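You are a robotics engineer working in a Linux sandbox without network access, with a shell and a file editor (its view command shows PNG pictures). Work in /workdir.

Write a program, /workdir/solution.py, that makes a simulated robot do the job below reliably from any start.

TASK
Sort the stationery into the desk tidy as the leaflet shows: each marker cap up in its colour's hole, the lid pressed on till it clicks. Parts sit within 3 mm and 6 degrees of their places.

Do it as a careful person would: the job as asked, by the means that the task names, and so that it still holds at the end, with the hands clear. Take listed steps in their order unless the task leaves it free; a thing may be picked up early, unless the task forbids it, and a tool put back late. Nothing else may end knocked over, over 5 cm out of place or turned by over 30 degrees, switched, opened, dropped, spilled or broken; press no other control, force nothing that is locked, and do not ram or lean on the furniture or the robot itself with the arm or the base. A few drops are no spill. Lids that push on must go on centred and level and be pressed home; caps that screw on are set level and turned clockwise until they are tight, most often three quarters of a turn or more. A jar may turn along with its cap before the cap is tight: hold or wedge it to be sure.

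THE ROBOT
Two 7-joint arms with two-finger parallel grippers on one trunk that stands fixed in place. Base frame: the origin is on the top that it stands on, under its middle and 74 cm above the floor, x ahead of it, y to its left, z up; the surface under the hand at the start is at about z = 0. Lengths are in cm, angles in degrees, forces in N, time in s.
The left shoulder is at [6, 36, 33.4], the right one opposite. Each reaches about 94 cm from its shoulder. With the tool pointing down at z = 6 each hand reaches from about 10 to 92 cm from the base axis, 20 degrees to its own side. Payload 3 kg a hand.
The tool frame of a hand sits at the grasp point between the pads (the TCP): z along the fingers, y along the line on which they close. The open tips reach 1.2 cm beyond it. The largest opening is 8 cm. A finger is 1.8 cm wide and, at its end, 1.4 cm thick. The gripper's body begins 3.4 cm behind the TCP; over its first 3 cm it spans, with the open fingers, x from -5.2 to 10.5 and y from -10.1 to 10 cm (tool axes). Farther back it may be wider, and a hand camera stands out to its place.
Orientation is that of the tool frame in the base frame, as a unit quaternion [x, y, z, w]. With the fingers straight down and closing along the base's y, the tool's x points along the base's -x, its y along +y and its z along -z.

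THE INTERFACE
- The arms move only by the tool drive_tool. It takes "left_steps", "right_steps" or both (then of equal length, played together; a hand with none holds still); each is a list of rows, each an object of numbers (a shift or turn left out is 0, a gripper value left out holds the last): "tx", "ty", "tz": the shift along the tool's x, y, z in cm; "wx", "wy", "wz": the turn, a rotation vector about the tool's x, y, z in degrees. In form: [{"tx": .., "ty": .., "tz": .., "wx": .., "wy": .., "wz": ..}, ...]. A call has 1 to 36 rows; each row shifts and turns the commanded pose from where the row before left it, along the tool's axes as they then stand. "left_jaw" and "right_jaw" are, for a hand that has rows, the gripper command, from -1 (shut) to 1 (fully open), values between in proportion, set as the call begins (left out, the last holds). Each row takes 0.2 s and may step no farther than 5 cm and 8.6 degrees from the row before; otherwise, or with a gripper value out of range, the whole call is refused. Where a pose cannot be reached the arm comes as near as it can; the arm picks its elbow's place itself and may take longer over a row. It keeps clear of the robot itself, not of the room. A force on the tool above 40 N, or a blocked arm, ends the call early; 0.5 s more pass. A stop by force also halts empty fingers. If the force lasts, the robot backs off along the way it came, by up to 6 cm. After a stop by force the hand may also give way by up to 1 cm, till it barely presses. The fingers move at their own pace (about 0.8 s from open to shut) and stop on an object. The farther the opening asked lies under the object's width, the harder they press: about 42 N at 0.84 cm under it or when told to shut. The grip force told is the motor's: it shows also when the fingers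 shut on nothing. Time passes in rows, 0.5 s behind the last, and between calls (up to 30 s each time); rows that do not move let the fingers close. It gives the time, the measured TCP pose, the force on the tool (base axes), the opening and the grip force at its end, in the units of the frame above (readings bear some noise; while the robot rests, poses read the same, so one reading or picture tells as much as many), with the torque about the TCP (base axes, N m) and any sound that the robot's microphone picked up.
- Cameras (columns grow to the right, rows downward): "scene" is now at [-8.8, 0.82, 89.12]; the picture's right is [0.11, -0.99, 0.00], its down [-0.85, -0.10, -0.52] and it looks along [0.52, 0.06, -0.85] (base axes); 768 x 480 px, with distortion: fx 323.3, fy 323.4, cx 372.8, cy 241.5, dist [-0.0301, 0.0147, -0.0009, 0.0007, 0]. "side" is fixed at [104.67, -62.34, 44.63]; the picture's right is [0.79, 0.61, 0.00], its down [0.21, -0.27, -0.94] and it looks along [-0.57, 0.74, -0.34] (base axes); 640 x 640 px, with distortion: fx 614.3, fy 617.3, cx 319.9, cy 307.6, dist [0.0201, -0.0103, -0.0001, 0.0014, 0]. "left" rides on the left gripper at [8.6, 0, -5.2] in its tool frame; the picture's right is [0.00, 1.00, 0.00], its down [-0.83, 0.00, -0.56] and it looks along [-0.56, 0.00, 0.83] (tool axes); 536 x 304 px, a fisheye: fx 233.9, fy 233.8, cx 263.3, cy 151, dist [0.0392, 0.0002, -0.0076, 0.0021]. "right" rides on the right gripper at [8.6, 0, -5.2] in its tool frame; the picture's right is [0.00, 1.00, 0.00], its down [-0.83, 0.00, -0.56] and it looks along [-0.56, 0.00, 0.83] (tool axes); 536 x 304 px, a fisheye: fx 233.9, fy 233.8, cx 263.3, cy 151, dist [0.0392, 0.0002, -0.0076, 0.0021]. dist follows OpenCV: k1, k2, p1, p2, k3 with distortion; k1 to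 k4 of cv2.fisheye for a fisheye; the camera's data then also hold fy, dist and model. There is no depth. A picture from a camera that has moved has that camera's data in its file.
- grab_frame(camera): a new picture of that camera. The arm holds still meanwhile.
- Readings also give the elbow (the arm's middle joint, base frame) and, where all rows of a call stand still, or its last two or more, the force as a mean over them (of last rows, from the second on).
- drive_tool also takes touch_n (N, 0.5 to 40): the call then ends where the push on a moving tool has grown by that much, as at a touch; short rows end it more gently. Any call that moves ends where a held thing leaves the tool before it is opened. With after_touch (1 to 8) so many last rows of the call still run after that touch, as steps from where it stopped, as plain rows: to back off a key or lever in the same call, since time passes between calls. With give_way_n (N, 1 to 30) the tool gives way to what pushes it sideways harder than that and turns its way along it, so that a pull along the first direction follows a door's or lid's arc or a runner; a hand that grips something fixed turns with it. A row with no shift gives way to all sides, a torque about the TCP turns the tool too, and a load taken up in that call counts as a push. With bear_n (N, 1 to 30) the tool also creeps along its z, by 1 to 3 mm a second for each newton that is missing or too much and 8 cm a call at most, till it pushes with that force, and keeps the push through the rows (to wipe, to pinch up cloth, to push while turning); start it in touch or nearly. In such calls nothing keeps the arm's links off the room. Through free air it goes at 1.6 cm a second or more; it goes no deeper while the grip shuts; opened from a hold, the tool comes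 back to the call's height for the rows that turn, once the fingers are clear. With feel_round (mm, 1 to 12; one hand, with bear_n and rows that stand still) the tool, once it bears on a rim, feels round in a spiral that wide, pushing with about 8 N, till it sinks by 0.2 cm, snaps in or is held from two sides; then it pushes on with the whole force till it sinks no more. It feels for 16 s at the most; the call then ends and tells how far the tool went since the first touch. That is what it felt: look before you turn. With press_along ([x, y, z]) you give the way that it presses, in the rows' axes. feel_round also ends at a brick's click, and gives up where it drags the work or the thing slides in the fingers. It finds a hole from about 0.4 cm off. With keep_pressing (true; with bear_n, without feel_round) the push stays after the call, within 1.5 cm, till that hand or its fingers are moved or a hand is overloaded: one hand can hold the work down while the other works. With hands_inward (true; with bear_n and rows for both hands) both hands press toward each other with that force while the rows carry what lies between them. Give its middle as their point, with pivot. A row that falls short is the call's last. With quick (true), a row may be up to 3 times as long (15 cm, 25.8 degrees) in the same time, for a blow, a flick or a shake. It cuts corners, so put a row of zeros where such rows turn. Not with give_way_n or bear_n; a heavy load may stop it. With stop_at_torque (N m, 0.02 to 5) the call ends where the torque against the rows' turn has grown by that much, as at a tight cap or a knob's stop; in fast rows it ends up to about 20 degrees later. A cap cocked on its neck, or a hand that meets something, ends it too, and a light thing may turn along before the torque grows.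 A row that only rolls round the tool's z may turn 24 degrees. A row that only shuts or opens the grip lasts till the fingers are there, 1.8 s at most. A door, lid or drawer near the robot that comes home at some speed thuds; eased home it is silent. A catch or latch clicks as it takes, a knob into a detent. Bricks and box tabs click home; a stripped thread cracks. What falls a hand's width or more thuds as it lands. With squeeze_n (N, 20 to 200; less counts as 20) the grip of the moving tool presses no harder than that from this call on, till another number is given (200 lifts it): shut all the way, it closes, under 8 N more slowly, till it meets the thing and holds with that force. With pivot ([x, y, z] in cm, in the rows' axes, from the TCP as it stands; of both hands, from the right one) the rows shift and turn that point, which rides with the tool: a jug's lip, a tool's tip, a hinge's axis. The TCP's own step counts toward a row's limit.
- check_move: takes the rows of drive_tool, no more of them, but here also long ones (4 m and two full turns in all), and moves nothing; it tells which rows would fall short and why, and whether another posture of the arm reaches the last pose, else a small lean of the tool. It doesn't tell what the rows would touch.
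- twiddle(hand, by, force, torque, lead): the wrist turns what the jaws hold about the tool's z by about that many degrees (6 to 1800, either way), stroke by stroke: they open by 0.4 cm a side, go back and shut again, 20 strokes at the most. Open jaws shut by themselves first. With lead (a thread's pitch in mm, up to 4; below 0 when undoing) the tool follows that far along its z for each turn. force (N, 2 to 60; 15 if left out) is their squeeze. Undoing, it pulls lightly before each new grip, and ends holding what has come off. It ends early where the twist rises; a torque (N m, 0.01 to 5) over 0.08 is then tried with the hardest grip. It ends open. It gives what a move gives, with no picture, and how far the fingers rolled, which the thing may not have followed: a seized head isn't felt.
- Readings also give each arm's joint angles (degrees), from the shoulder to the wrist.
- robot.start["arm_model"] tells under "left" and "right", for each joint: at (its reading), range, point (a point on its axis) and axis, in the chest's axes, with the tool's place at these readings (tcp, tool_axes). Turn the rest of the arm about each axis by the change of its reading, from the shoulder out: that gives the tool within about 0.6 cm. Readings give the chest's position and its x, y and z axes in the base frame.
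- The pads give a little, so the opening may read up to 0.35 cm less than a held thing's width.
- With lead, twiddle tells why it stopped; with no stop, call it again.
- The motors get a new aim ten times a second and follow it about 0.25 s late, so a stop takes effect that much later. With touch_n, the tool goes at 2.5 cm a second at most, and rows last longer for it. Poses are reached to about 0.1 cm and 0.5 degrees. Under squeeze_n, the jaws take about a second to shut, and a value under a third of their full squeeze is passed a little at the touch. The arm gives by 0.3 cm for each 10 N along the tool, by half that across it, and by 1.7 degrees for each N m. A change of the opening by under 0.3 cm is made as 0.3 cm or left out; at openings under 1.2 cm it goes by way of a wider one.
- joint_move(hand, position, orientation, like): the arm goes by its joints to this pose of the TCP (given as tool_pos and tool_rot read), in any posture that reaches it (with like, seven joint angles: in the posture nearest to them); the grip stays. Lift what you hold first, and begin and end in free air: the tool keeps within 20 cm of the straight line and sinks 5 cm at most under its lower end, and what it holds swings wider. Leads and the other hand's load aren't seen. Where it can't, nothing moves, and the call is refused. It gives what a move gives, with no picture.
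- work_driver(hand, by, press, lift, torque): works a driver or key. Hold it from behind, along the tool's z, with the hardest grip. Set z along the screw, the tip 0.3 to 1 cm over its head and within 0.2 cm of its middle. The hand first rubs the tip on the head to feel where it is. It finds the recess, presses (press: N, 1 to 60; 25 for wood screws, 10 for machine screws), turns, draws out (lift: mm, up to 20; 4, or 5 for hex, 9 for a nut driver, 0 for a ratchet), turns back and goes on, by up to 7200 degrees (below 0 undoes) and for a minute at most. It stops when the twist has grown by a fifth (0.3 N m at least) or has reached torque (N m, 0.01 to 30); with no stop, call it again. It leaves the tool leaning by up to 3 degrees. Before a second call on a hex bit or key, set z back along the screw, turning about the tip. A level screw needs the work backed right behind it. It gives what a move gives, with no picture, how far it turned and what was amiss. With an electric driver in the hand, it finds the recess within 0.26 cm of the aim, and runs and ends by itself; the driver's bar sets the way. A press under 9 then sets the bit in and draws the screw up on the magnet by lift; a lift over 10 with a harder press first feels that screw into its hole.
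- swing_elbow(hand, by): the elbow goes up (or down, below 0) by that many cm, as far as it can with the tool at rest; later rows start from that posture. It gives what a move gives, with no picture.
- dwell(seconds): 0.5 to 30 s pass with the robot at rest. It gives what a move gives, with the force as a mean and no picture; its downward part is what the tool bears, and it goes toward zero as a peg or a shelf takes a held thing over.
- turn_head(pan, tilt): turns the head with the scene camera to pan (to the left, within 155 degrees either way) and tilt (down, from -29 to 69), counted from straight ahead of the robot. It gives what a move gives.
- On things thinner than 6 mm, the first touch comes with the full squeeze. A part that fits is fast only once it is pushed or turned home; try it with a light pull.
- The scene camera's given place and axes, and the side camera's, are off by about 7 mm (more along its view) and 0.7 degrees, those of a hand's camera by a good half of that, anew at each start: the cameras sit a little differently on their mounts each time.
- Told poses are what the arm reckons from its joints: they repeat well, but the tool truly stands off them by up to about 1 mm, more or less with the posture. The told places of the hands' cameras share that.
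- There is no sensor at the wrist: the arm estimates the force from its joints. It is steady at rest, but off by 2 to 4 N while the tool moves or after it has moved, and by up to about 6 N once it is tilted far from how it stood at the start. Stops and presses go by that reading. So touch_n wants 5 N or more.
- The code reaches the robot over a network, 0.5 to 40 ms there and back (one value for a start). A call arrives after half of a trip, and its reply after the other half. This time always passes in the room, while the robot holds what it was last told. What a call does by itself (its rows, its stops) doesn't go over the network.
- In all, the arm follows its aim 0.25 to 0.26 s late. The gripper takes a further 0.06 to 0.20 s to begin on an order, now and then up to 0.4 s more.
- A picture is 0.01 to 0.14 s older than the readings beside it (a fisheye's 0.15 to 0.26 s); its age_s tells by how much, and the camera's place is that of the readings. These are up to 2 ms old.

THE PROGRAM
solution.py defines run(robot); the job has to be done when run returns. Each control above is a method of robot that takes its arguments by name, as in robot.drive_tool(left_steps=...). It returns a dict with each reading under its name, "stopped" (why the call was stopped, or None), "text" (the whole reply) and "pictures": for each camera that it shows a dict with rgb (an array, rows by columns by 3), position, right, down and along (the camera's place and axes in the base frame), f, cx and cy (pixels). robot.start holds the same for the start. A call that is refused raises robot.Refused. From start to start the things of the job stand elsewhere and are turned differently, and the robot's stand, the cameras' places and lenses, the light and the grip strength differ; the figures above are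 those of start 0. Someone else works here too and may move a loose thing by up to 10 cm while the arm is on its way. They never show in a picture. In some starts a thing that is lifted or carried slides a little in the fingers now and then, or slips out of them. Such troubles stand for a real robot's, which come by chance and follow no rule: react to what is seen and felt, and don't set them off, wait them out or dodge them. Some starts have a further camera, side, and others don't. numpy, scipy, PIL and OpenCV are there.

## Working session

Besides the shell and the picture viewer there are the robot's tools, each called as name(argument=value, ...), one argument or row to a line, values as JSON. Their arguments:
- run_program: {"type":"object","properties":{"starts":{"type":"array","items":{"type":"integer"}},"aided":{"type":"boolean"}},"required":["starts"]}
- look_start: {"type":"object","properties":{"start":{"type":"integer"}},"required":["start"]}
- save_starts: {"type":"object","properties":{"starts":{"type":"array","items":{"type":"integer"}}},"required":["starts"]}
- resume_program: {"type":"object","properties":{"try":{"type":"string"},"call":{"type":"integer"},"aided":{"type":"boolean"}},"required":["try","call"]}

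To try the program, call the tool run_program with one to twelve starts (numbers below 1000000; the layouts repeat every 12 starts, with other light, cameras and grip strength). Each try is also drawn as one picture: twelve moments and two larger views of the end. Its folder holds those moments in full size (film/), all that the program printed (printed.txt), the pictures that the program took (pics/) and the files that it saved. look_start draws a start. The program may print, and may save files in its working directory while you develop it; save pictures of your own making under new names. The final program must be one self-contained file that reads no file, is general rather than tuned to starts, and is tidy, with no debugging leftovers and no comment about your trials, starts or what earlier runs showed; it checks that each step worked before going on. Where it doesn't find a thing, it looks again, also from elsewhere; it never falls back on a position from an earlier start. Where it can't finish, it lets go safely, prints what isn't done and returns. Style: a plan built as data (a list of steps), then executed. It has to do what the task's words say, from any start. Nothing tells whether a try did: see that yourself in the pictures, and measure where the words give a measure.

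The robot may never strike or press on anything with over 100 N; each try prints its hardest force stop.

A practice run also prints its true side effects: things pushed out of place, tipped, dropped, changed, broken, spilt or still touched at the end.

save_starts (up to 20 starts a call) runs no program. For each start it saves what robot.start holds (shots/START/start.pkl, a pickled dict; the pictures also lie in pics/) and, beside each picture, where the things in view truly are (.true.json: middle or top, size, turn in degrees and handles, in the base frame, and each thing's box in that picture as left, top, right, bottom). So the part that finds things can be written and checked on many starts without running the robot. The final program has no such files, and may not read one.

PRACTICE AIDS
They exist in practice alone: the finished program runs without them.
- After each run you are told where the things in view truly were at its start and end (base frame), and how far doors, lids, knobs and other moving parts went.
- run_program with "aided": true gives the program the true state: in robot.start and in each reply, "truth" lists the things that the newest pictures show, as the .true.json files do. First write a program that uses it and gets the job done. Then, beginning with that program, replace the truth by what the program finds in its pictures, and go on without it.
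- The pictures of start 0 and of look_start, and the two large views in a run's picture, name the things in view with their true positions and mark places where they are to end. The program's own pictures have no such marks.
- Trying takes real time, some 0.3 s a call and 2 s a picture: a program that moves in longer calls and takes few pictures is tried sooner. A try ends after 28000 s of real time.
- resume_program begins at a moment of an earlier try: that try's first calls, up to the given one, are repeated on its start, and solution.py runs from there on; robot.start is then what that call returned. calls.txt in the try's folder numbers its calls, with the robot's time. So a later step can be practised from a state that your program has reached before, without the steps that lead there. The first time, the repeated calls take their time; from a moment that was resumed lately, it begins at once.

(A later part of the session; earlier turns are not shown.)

```bash
cd /workdir && cat src/35_hand.py src/40_plan.py
```

```text
class Trouble(Exception):
    """Something went otherwise than meant; the step looks again and starts over."""


class Hand:
    """One arm with its gripper and its camera."""

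    SQUEEZE, TOUCH = 25, 6

    def __init__(self, robot, side):
        self.robot, self.side, self.sign = robot, side, 1 if side == "left" else -1
        chest = frame(np.transpose(robot.start["chest axes"]), robot.start["chest position"])
        self.chain = Chain(robot.start["arm_model"][side], chest)
        self.mount, self.load = np.eye(4), None
        self.read(robot.start)
        self.lens = inverse(self.pose) @ View(robot.start["pictures"][side], self).told

    def read(self, reply):
        self.pose = frame(Rotation.from_quat(reply[self.side + "_tool_rot"]).as_matrix(), reply[self.side + "_tool_pos"])
        self.joints = np.array(reply[self.side + "_joint angles"], float)
        self.opening, self.text, self.stopped = reply[self.side + "_opening"], reply["text"], reply["stopped"]

    def nudge(self, twist):
        self.mount = self.mount @ from_twist(twist)

    def picture(self):
        return View(self.robot.grab_frame(camera=self.side)["pictures"][self.side], self)

    def drive(self, poses, step=3.0, rest=1, opening=None, **options):
        """Go through poses in straight pieces. True if it ended at a touch that was asked for."""
        rows, at = [], self.pose
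        for pose in poses:
            distance, angle = gap(at, pose)
            count = int(max(1, np.ceil(distance / step), np.ceil(angle / 8)))
            for ahead in [blend(at, pose, (k + 1) / count) for k in range(count)]:
                twist, at = to_twist(inverse(at) @ ahead), ahead
                rows.append(dict(zip(("tx", "ty", "tz", "wx", "wy", "wz"), [*twist[:3].tolist(), *np.degrees(twist[3:]).tolist()])))
        rows += [{"tx": 0.0}] * rest
        if opening is not None:
            options[self.side + "_jaw"] = float(np.clip(opening / 4 - 1, -1, 1))
        for first in range(0, len(rows), 36):
            self.read(self.robot.drive_tool(**{self.side + "_steps": rows[first:first + 36]}, **options))
            if self.stopped and "as much as was asked" in self.stopped:
                return True
            if self.stopped:
                raise Trouble(self.stopped)
        return False

    def settle(self, pose):
        for _ in range(5):
            distance, angle = gap(self.pose, pose)
            if distance < 0.04 and angle < 0.3:
                return
            self.drive([pose if angle > 0.3 else frame(self.pose[:3, :3], pose[:3, 3])], step=1.5, rest=2)
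        if distance > 0.3 or angle > 1.5:
            raise Trouble("the arm doesn't get to its pose")

    def feel(self, pose, step=0.25):
        """Go slowly toward a pose; True if something was touched on the way."""
        return self.drive([pose], step, rest=2, touch_n=self.TOUCH)

    def jaws(self, opening):
        self.drive([], rest=8 if opening == 0 else 6, opening=opening, squeeze_n=self.SQUEEZE)

    def repose(self, pose, joints):
        """Take another posture, high in free air."""
        orientation = Rotation.from_matrix(pose[:3, :3]).as_quat().tolist()
        self.read(self.robot.joint_move(hand=self.side, position=pose[:3, 3].tolist(), orientation=orientation, like=joints.tolist()))
        if self.stopped:
            raise Trouble(self.stopped)

    def aim(self, point, yaw, pitch, distance):
        """The pose of the tool that has a point in the middle of the picture."""
        camera = turn(Z, yaw) @ DOWN @ turn(Y, pitch) @ self.lens
        return shift(*(np.asarray(point) - distance * camera[:3, 2] - camera[:3, 3])) @ camera @ inverse(self.lens)
# ---------------------------------------------------------------- the plan


@dataclass(frozen=True, eq=False)
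class Grasp:
    pose: np.ndarray     # of the tool, in the thing's frame
    width: float         # of the thing between the pads
    wide: float          # the opening on the way in
    loose: float         # the opening that lets go
    cost: float = 0.0


@dataclass(frozen=True, eq=False)
class Step:
    thing: str
    parent: str          # what it goes into
    place: np.ndarray    # its pose in the parent's frame
    grasps: list
    depth: float         # how far it sinks into the parent
    fall: float = 0.0    # from how high it may be let go where the hand can't follow it down
    press: bool = False  # whether it is pressed till it clicks


def from_above(places, yaws, *widths, cost=0.0):
    """Grasps with the tool pointing down; at a yaw of 0 it closes along the thing's y."""
    return [Grasp(shift(*place) @ turn(Z, yaw) @ DOWN, *widths, cost + (place is not places[0])) for place in places for yaw in yaws]


POT = from_above([(0, 0, 8.0)], (0, 90, 180, 270), 7.6, 8, 8)
GRID = from_above([(0, 0, 3.95)], (0, 90, 180, 270), 0.93, 3, 2.5)
MARKER = [Grasp(turn(Z, spin) @ frame(np.transpose([Z, X, Y]), (0, -0.4, 11.35)), 1.65, 3.2, 2.3) for spin in np.arange(0, 360, 22.5)]
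CASE = [grasp for y in (4.475, -4.475) for grasp in from_above([(0, y, 3.5)], (0, 180), 0.28, 2.4, 1.4)]
DIVIDER = from_above([(0, 0, 3.5)], (90, 270), 0.2, 1.9, 1.3)
MEMO = (from_above([(0, 0, 2.05), (0, 1.8, 2.05), (0, -1.8, 2.05)], (90, 270), 5.05, 6.4, 6)
        + from_above([(0, 0, 2.05)], (0, 180), 7.55, 8, 8, cost=3))
CLIP = from_above([(0, -2.5, 1.5)], (90, 270), 4.05, 5.4, 5) + from_above([(0, 0, 1.2)], (0, 180), 7.0, 8, 8, cost=3)
LID = from_above([(0, 0, 2.55)], (0, 180), 1.36, 3.2, 3)

PLAN = [
    Step("pot", "base", shift(-11.8, 0, 1.0), POT, depth=0.8),
    Step("grid", "pot", shift(z=6.8), GRID, depth=2.2),
    *(Step(colour + " marker", "grid", shift(*HOLES[colour], -6.4), MARKER, depth=9.0) for colour in ("green", "blue", "red", "black")),
    Step("case", "base", shift(5.2, 0, 1.0), CASE, depth=0.8),
    Step("first divider", "case", shift(-3.76, 0, 0.4), DIVIDER, depth=4.2, fall=2.8),
    Step("second divider", "case", shift(3.76, 0, 0.4), DIVIDER, depth=4.2, fall=2.8),
    Step("first memo block", "case", shift(z=0.4), MEMO, depth=4.2, fall=4.0),
    Step("second memo block", "case", shift(z=2.1), MEMO, depth=2.5, fall=4.0),
    Step("pink clip", "case", shift(-6.9, 0, 0.4), CLIP, depth=4.2, fall=4.8),
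    Step("green clip", "case", shift(6.9, 0, 0.4), CLIP, depth=4.2, fall=4.8),
    Step("lid", "case", shift(z=3.8), LID, depth=0.8, press=True),
]

# Where each hand's camera looks at first: x, y from the middle of that hand's half, yaw, pitch, distance.
SURVEY = [(57, 15, 0, 30, 34), (57, 0, 0, 30, 34), (57, -13, 0, 24, 34), (52, -10, 60, 10, 26),
          (51, -6, -85, 28, 25), (36, -12, -170, 0, 30), (46, 6, -170, 0, 28)]
HALVES = {"left": 33.0, "right": -7.0}
BENCH = (20, -45), (82, 68)
LANDMARKS = ("base", "case", "lid", "grid", "red marker", "green marker", "blue marker")
```

```bash
cd /workdir && cat src/50_job.py dev/wrap.py dev/build.py
```

```text
# ---------------------------------------------------------------- carrying it out

CLOSE = spread(0.1, 0.08, 0.15, 0.15)
IN_HAND = np.r_[0.25, 0.03, 0.25, np.radians([0.7, 3, 0.7])]
BACK = shift(z=-7)


class Job:
    def __init__(self, robot):
        self.robot, self.room = robot, Room()
        self.hands = [Hand(robot, side) for side in HALVES]
        self.busy, self.done = None, []

    # ------------------------------------------------------------ moving

    def use(self, hand):
        """Make room for a hand: the other one goes aside."""
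        for other in self.hands:
            if other is not hand and self.busy in (other, None):
                self.travel(other, shift(57, 3 + 48 * other.sign, 32) @ DOWN)
        self.busy = hand

    def route(self, hand, goal):
        """The lowest way to a pose that is clear: straight up, over by the joints, straight down."""
        final = hand.chain.posture(goal)
        if final is None:
            raise Trouble("a pose is out of reach")
        load = (hand.load, hand.load.grip) if hand.load else ()
        hull = np.vstack([hand_body(8)[1], *([apply(hand.load.grip, hand.load.shape.hull)] if load else [])])
        ways = []
        for height in np.arange(max(hand.pose[2, 3], goal[2, 3]), 48, 2.5):
            ends = [shift(z=height - pose[2, 3]) @ pose for pose in (hand.pose, goal)]
            first, last = hand.chain.solve(ends[0], hand.joints, 8), hand.chain.solve(ends[1], final)
            if first is None:
                first = hand.chain.solve(ends[0], hand.joints)
            if first is None or last is None:
                continue
            postures = np.linspace(first, last, 2 + int(np.abs(last - first).max() / 4))
            poses = [ends[0], *(hand.chain.pose(joints) for joints in postures[1:-1]), ends[1]]
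            room = min(min(self.room.clearance(pose, hand.opening, *load), self.room.elbow_room(hand.chain.limbs(joints)) + 1,
                           apply(pose, hull)[:, 2].min() - 4.5) for pose, joints in zip(poses, postures))
            ways.append((room, poses, last))
            if room > 2:
                break
        if not ways:
            raise Trouble("there is no way to a pose")
        return max(ways, key=lambda way: way[0])[1:]

    def travel(self, hand, goal):
        poses, joints = self.route(hand, goal)
        hand.drive(poses[:1], 2.5, rest=0)
        hand.drive(poses[1:-1:2] + poses[-1:], 3.0 if hand.load else 4.0)
        if np.abs(hand.joints - joints).max() > 30 or gap(hand.pose, poses[-1])[0] > 1:
            high = shift(z=max(0, (34 if hand.load else 26) - poses[-1][2, 3])) @ poses[-1]
            hand.drive([shift(z=high[2, 3] - hand.pose[2, 3]) @ hand.pose])
            hand.repose(high, joints)
        hand.drive([goal], 2.0, rest=2)

    # ------------------------------------------------------------ looking

    def anchors(self):
        return [thing for thing in self.room.known() if thing.name == "base" or thing.parent]

    def look(self, hand):
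        """A picture, with the camera's place trued on the tidy."""
        view = hand.picture()
        self.room.catch(view, CLOSE, [view], self.anchors())
        self.room.fit({view: CLOSE}, [view], self.anchors())
        return view

    def look_from(self, hand, pose):
        self.use(hand)
        self.travel(hand, pose)
        return hand.picture()

    def sweep(self):
        """Pictures of the whole bench: those from straight above, and the others."""
        above, others = [], []
        for hand in self.hands:
            for x, y, yaw, pitch, distance in SURVEY:
                pose = hand.aim((x, HALVES[hand.side] + hand.sign * y, 0), hand.sign * yaw, pitch, distance)
                if hand.chain.posture(pose) is not None:
                    (others if yaw else above).append(self.look_from(hand, pose))
        return above, others

    def survey(self):
        room = self.room
        above, others = self.sweep()
        chart = Chart(above, *BENCH)
        for name in LANDMARKS:
            room.search(room[name], chart, level=True)
        room.calibrate(above, others)
        chart = Chart(above + others, *BENCH)
        for thing in room.things.values():
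            if room.search(thing, chart):
                room.rest(thing, chart.views)

    def nearest(self, point):
        return min(self.hands, key=lambda hand: abs(HALVES[hand.side] - point[1]))

    def circle(self, point, distance=24):
        """Pictures of a place from above, from three sides."""
        hand = self.nearest(point)
        poses = [hand.aim(point, hand.sign * yaw, 22, distance) for yaw in (0, -80, -160)]
        return [self.look_from(hand, pose) for pose in poses if hand.chain.posture(pose) is not None]

    def find(self, thing, near=None):
        """Look for a thing: round a place if there is one, else or then all over the bench."""
        heights = (0, BOARD, 2.2)
        found = near is not None and self.relocate(thing, Chart(self.circle([*near[:2], 2]), near[:2] - 18, near[:2] + 18), heights)
        if not found and not self.relocate(thing, Chart(sum(self.sweep(), []), *BENCH), heights):
            raise Trouble(f"the {thing.name} isn't to be seen")

    def relocate(self, thing, chart, heights=(BOARD,)):
        """Search a chart for a thing; what stands in it goes along."""
        before, riders = thing.pose, self.riders(thing)
        poses = [rider.pose for rider in riders]
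        for rider in riders:
            rider.pose = None
        found = self.room.search(thing, chart, heights)
        if found:
            self.room.rest(thing, chart.views)
        elif riders:
            thing.pose = before
        for rider, pose in zip(riders, poses):
            rider.pose = thing.pose @ inverse(before) @ pose
        return found

    def riders(self, thing):
        return [rider for child in self.room.known() if child.parent is thing for rider in [child, *self.riders(child)]]

    # ------------------------------------------------------------ choosing

    def seats(self, step):
        """The poses in which a thing is in its place."""
        turns = self.room[step.thing].shape.turns
        place = self.room[step.parent].pose @ step.place
        if step.thing == "grid":
            place = min((place @ turn(Z, yaw) for yaw in (0, 90, 180, 270)), key=lambda pose: gap(pose, self.room["base"].pose)[1])
        return [place @ turn(Z, 360 / turns * k) for k in range(turns)]

    def error(self, step):
        """How far a thing is from its place, and by what angle."""
        thing = self.room[step.thing]
        seat = min(self.seats(step), key=lambda seat: gap(seat, thing.pose)[1])
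        angle = lean(inverse(seat) @ thing.pose) if thing.shape.turns > 4 else gap(seat, thing.pose)[1]
        return np.linalg.norm(thing.middle - apply(seat, thing.shape.middle)), angle

    def headroom(self, step, tool, grasp):
        """How far above a pose the hand has to stay to be clear, shut and opened, and how clear it is on its way down."""
        height, least, skip = step.depth + 1, 5.0, [self.room[step.thing]]
        for lower in np.linspace(height, 0, 1 + int(height / (0.1 if step.fall else 1.0))):
            room = min(self.room.clearance(shift(z=lower) @ tool, opening, skip=skip) for opening in (grasp.width, grasp.loose))
            if room < 0.13:
                break
            height, least = lower, min(least, room)
        return height, least

    def effort(self, hand, tool):
        joints = hand.chain.posture(tool)
        if joints is None or hand.chain.margin(joints) < 4:
            return np.inf
        room = self.room.elbow_room(hand.chain.limbs(joints))
        return hand.chain.effort(joints) + 2 * max(0, 2 - room) + 20 * (room < 0)

    def ways_in(self, step, hand, grasp, grip):
        """What each way of setting a held thing in its place costs, and the seat that it ends in."""
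        ways = []
        for count, seat in enumerate(self.seats(step)):
            tool = seat @ inverse(grip)
            cost = self.effort(hand, tool)
            if cost < np.inf:
                height, room = self.headroom(step, tool, grasp)
                if height <= step.fall:
                    ways.append((cost + height + (0 if height else 2 * max(0, 1 - room)), count))
        return ways

    def choose(self, step, shunned):
        """The hand and the grasp that suit a step best."""
        thing, choices = self.room[step.thing], []
        for grasp in step.grasps:
            tool = thing.pose @ grasp.pose
            if tool[2, 2] > 0.3 or apply(tool, hand_body(grasp.wide)[1])[:, 2].min() < apply(thing.pose, thing.shape.hull)[:, 2].min() - 0.15:
                continue
            room = min(self.room.clearance(tool @ shift(z=-back), grasp.wide, skip=[thing]) for back in (0, 2, 4.5, 7))
            for hand in self.hands:
                cost = grasp.cost + self.effort(hand, tool) + 5 * max(0, 0.8 - room) + 30 * (room < 0.05) + 4 * shunned.count((hand, grasp))
                if cost < min((choice[0] for choice in choices), default=np.inf):
                    choices += [(cost + more, hand, grasp) for more, _ in self.ways_in(step, hand, grasp, inverse(grasp.pose))]
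        if not choices:
            raise Trouble(f"there is no way to take the {thing.name} to its place")
        return min(choices, key=lambda choice: choice[0])[1:]

    # ------------------------------------------------------------ handling

    def approach(self, step, shunned):
        """Bring a hand to where it sees the thing between its fingers, ready to take it."""
        thing = self.room[step.thing]
        for _ in range(4):
            if thing.pose is None:
                self.find(thing)
            hand, grasp = self.choose(step, shunned)
            self.use(hand)
            hand.drive([], opening=grasp.wide)
            self.travel(hand, thing.pose @ grasp.pose @ BACK)
            view, middle, before = self.look(hand), thing.middle, thing.pose
            if not self.relocate(thing, Chart([view], middle[:2] - 13, middle[:2] + 13)):
                self.find(thing, middle)
                continue
            thing.pose = min((thing.pose @ turn(Z, 360 / thing.shape.turns * k) for k in range(thing.shape.turns)),
                             key=lambda pose: gap(pose, before)[1])
            distance, angle = gap(before, thing.pose)
            if distance < 0.8 and angle < 6:
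                return hand, grasp, view.drift @ thing.pose @ grasp.pose
        raise Trouble(f"the {thing.name} isn't where it was seen")

    def pick(self, thing, hand, grasp, tool):
        hand.drive([tool @ shift(z=-2.5)], 2.0)
        hand.settle(tool @ shift(z=-2.5))
        grounded = apply(tool, [0, 0, 1.2])[2] < apply(thing.pose, thing.shape.hull)[:, 2].min() + 0.15
        if hand.feel(tool @ shift(z=0.3 * grounded), 0.3):
            short = apply(inverse(hand.pose), tool[:3, 3])[2]
            hand.drive([hand.pose @ shift(z=-0.1)])
            if short > 0.4:
                raise Trouble(f"the fingers met something on their way to the {thing.name}")
        hand.jaws(0)
        if abs(hand.opening - grasp.width) > max(0.12, min(0.4, grasp.width / 3)):
            raise Trouble(f"the fingers didn't shut on the {thing.name}")
        thing.grip = shift(z=apply(inverse(hand.pose), tool[:3, 3])[2]) @ inverse(grasp.pose)
        thing.hand, thing.parent, hand.load = hand, None, thing
        hand.drive([shift(z=1.2) @ hand.pose], 0.4, rest=0)
        hand.drive([shift(z=5) @ hand.pose], 1.5)

    def line_up(self, step, hand, grasp, count, height):
        """See how the thing sits in the hand and where its place is; gives the tool's pose there and the camera's drift."""
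        thing, parent = hand.load, self.room[step.parent]
        view = self.look(hand)
        self.room.fit({parent: spread(0.07, 0.02, 0.1, 0.7)}, [view], [parent], (3, 2))
        self.room.refine(thing, [view], IN_HAND)
        return self.seats(step)[count] @ inverse(thing.grip), view.drift

    def put(self, step, hand, grasp):
        thing = hand.load
        ways = self.ways_in(step, hand, grasp, thing.grip)
        if not ways:
            raise Trouble(f"the {thing.name} can't be set in as it is held")
        count = min(ways)[1]
        tool = self.seats(step)[count] @ inverse(thing.grip)
        hover = max(step.depth, step.fall) + 1
        self.travel(hand, shift(z=hover + 4) @ tool)
        for attempt in range(4):
            for _ in range(3):
                tool, drift = self.line_up(step, hand, grasp, count, hover)
                distance, angle = gap(hand.pose, drift @ shift(z=hover) @ tool)
                hand.settle(drift @ shift(z=hover) @ tool)
                if distance < 0.3 and angle < 1.5:
                    break
            height = min(self.headroom(step, tool, grasp)[0], step.fall)
            if self.lower(step, hand, drift @ tool, height):
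                break
            hand.drive([shift(z=hover) @ drift @ tool], 1.5, rest=2)
        else:
            raise Trouble(f"the {thing.name} doesn't go in")
        if step.press:
            self.press(hand)
        self.release(hand, grasp)
        thing.pose = self.seats(step)[count]

    def lower(self, step, hand, tool, height):
        """Lower a thing into its place, or to a height above it; False if it is held up."""
        if height:
            touched = hand.feel(shift(z=height) @ tool, 0.3)
        else:
            touched = step.depth > 2 and hand.feel(shift(z=1) @ tool, 0.4)
            touched = touched or hand.feel(shift(z=-0.25) @ tool, 0.2)
        return not touched or hand.pose[2, 3] - tool[2, 3] < height + 0.3

    def press(self, hand):
        for force in (20, 30):
            hand.drive([], rest=12, bear_n=force)
            if "snap" in hand.text or "click" in hand.text:
                return
        raise Trouble("the lid doesn't click")

    def release(self, hand, grasp):
        thing = hand.load
        hand.jaws(grasp.loose)
        thing.pose, thing.hand, hand.load = hand.pose @ thing.grip, None, None
        hand.drive([hand.pose @ shift(z=-2.5)], 0.8, rest=0)
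        hand.drive([hand.pose @ shift(z=-4.5)], 2.0, rest=2)

    def inspect(self, step, views):
        """Whether the pictures show a thing in its place."""
        thing = self.room[step.thing]
        merit = self.room.refine(thing, views, spread(0.2, 0.2, 1.5, 2))
        distance, angle = self.error(step)
        return merit > SURE and distance < 0.27 and angle < 4.5

    def tidy_up(self, trouble):
        """After a trouble: let go safely and take the hand out of the way."""
        hand = self.busy
        thing = hand.load
        if thing:
            thing.pose, thing.hand, hand.load = hand.pose @ thing.grip, None, None
        hand.jaws(min(8, hand.opening + 1.2))
        hand.drive([shift(z=7) @ hand.pose], 1.5)
        if thing:
            middle, thing.pose = thing.middle, None
            self.find(thing, middle)

    def do(self, step):
        thing, shunned = self.room[step.thing], []
        for attempt in range(3):
            try:
                hand, grasp, tool = self.approach(step, shunned)
                self.pick(thing, hand, grasp, tool)
                self.put(step, hand, grasp)
                good = self.inspect(step, [self.look(hand)])
                thing.parent = self.room[step.parent]
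                if not good:
                    print(f"{step.thing}: not in its place")
                return True
            except Trouble as trouble:
                print(f"{step.thing}: {trouble}")
                self.tidy_up(trouble)
        return False

    def run(self):
        self.survey()
        for step in PLAN:
            if not self.do(step):
                break
            self.done.append(step)
        self.use(None)
        left = [step.thing for step in PLAN if step not in self.done]
        print("Not done: " + ", ".join(left) if left else "Everything is in its place.")


def run(robot):
    Job(robot).run()


# ======================================================================== practice log
import time as _time, pickle as _pickle, traceback as _tb
np.set_printoptions(precision=2, suppress=True, linewidth=220)
_log = open('log.txt', 'w'); _S = dict(truth={}, t=0, calls=0, pic=0, all={})
def L(*a): print('%4d %6.1f' % (_S['calls'], _S['t']), *a, file=_log, flush=True)
def _fmt(T): return 'None' if T is None else '%s y%.1f l%.1f' % (T[:3, 3].round(2), heading(T), lean(T))
_NAMES = {'bamboo base':'base','mesh pot':'pot','marker grid':'grid','frosted case':'case','frosted lid':'lid','slotted block':'holder','big pink clip':'pink clip','big green clip':'green clip','memo block':'block','divider':'divider'}
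def _truth(thing):
    c = [t for t in _S['truth'] if (_NAMES.get(t['name'], t['name'].replace(' flipchart', '')) in (thing.name, thing.name.split()[-1]))]
    if not c or (thing.pose is None and not thing.hand): return ''
    P = thing.hand.pose @ thing.grip if thing.hand else thing.pose
    m = apply(P, thing.shape.middle - ([0, 0, .3] if 'clip' in thing.name else 0))
    t = min(c, key=lambda t: np.linalg.norm(m - t['centre'])); per = 360 / thing.shape.turns if 'marker' not in thing.name else 360
    return 'TRUE d%s dy%.1f tilt%s' % ((m - t['centre']).round(2), (heading(P) - t['yaw'] + per / 2) % per - per / 2, t['tilt'])
class _Robot:
    def __init__(s, r): s.r = r; s.start = r.start; s.Refused = r.Refused
    def __getattr__(s, n):
        def f(**k):
            r = getattr(s.r, n)(**k); _S['calls'] += 1; _S['t'] = r.get('time', _S['t'])
            if n == 'grab_frame' and 'truth' in r: _S['truth'] = r['truth']
            if n == 'joint_move': L('   joint_move', k['hand'], np.array(k['like']))
            heard = [l for l in r['text'].split('\n') if l.startswith('heard')]
            if r.get('stopped') or heard:
                h = 'left' if 'left_steps' in k or k.get('hand') == 'left' else 'right'
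                L('   stop', (r.get('stopped') or '')[:60], heard, r.get(h + '_tool_pos'), r.get(h + '_wrist_force'))
            return r
        return f
def _wrap(cls, name, after=None, before=None):
    f = getattr(cls, name)
    def g(s, *a, **k):
        if before: before(s, *a, **k)
        r = f(s, *a, **k)
        if after: after(s, r, *a, **k)
        return r
    setattr(cls, name, g)
def _overlay(room, v, name, things=None):
    im = cv2.resize(np.clip(v.image * 1.15, 0, 255).astype(np.uint8)[..., ::-1], None, fx=1.5, fy=1.5, interpolation=cv2.INTER_CUBIC)
    for s in room.sights([v], things or room.known(), 3):
        for p, m, t in zip(s.pixel, *s.misses()):
            q = np.rint((p + .5) * 1.5 - .5).astype(int); im[q[1]:q[1] + 2, q[0]:q[0] + 2] = (0, 255, 0) if t > .3 and abs(m) < 1.2 else (0, 255, 255) if t > .3 else (0, 0, 255)
    cv2.imwrite('o%03d_%s.jpg' % (_S['calls'], name.replace(' ', '')), im)
def _pic(s, r): _S['view'] = r; r.call = _S['calls']
_wrap(Hand, 'picture', _pic)
_wrap(Hand, 'jaws', lambda s, r, o: L('   jaws', o, s.opening, s.pose[:3, 3]))
_wrap(Hand, 'feel', lambda s, r, p, *a: L('   feel', r, 'short', s.pose[:3, 3] - p[:3, 3]))
_wrap(Room, 'search', lambda s, r, t, *a, **k: L('  search', t.name, r, _fmt(t.pose), [(round(float(x[0]), 2), round(float(x[1]), 2)) for x in s.trials], _truth(t)))
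_wrap(Job, 'look', lambda s, r, h: L('  look', h.side, 'offset', to_twist(r.offset) * [1, 1, 1, 57, 57, 57], 'base', np.round(s.room.support(s.room['base'], [r]), 2)))
_wrap(Job, 'survey', lambda s, r: [L('mount', h.side, to_twist(h.mount) * [1, 1, 1, 57, 57, 57]) for h in s.hands])
_wrap(Job, 'choose', lambda s, r, st, *a: L(' choose', st.thing, r[0].side, st.grasps.index(r[1]), r[0].chain.posture(s.room[st.thing].pose @ r[1].pose).round()))
_wrap(Job, 'route', lambda s, r, h, g: L('   route', h.side, g[:3, 3], 'via z %.1f' % r[0][-1][2, 3], r[1].round()))
_wrap(Job, 'approach', lambda s, r, st, *a: (L(' approach', _fmt(s.room[st.thing].pose), _truth(s.room[st.thing])), _overlay(s.room, _S['view'], 'pre' + st.thing)))
def _lu(s, r, st, hand, grasp, *a):
    t = hand.load; p = s.room[st.parent]
    L('  line_up grip', to_twist(t.grip @ grasp.pose) * [1, 1, 1, 57, 57, 57], np.round(s.room.support(t, [_S['view']]), 2), _truth(t), '| parent', np.round(s.room.support(p, [_S['view']]), 2), _truth(p)); _overlay(s.room, _S['view'], 'hover' + st.thing)
_wrap(Job, 'line_up', _lu)
_wrap(Job, 'lower', lambda s, r, st, h, tool, height: L('  lower', r, 'height %.2f' % height, h.pose[:3, 3] - tool[:3, 3]))
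def _ins(s, r, st, views):
    t = s.room[st.thing]; L(' inspect', st.thing, r, np.round(s.error(st), 2), to_twist(inverse(min(s.seats(st), key=lambda p: gap(p, t.pose)[1])) @ t.pose) * [1, 1, 1, 57, 57, 57], np.round(s.room.support(t, views), 2), _truth(t)); _overlay(s.room, views[-1], 'done' + st.thing)
_wrap(Job, 'inspect', _ins)
_wrap(Job, 'do', before=lambda s, st: L('=====', st.thing))
_print = print
def print(*a, **k):
    _print(*a, **k)
    if 'file' not in k: L('PRINT', *a)
def run(robot):
    t0 = _time.process_time()
    try: Job(_Robot(robot)).run()
    except Exception: L(_tb.format_exc()); _print(_tb.format_exc()[-700:])
    L('cpu', _time.process_time() - t0)
import glob,sys
parts=[open(f).read().strip('\n') for f in sorted(glob.glob('/workdir/src/*.py'))]
s=parts[0]+'\n\n'+'\n\n\n'.join(parts[1:])+'\n'
if 'dev' in sys.argv: s+=open('/workdir/dev/wrap.py').read()
for a in sys.argv[1:]:
    if a.endswith('.py'): s+=open(a).read()
compile(s,'solution.py','exec'); open('/workdir/solution.py','w').write(s); print(len(s.split('\n')),'lines')
```

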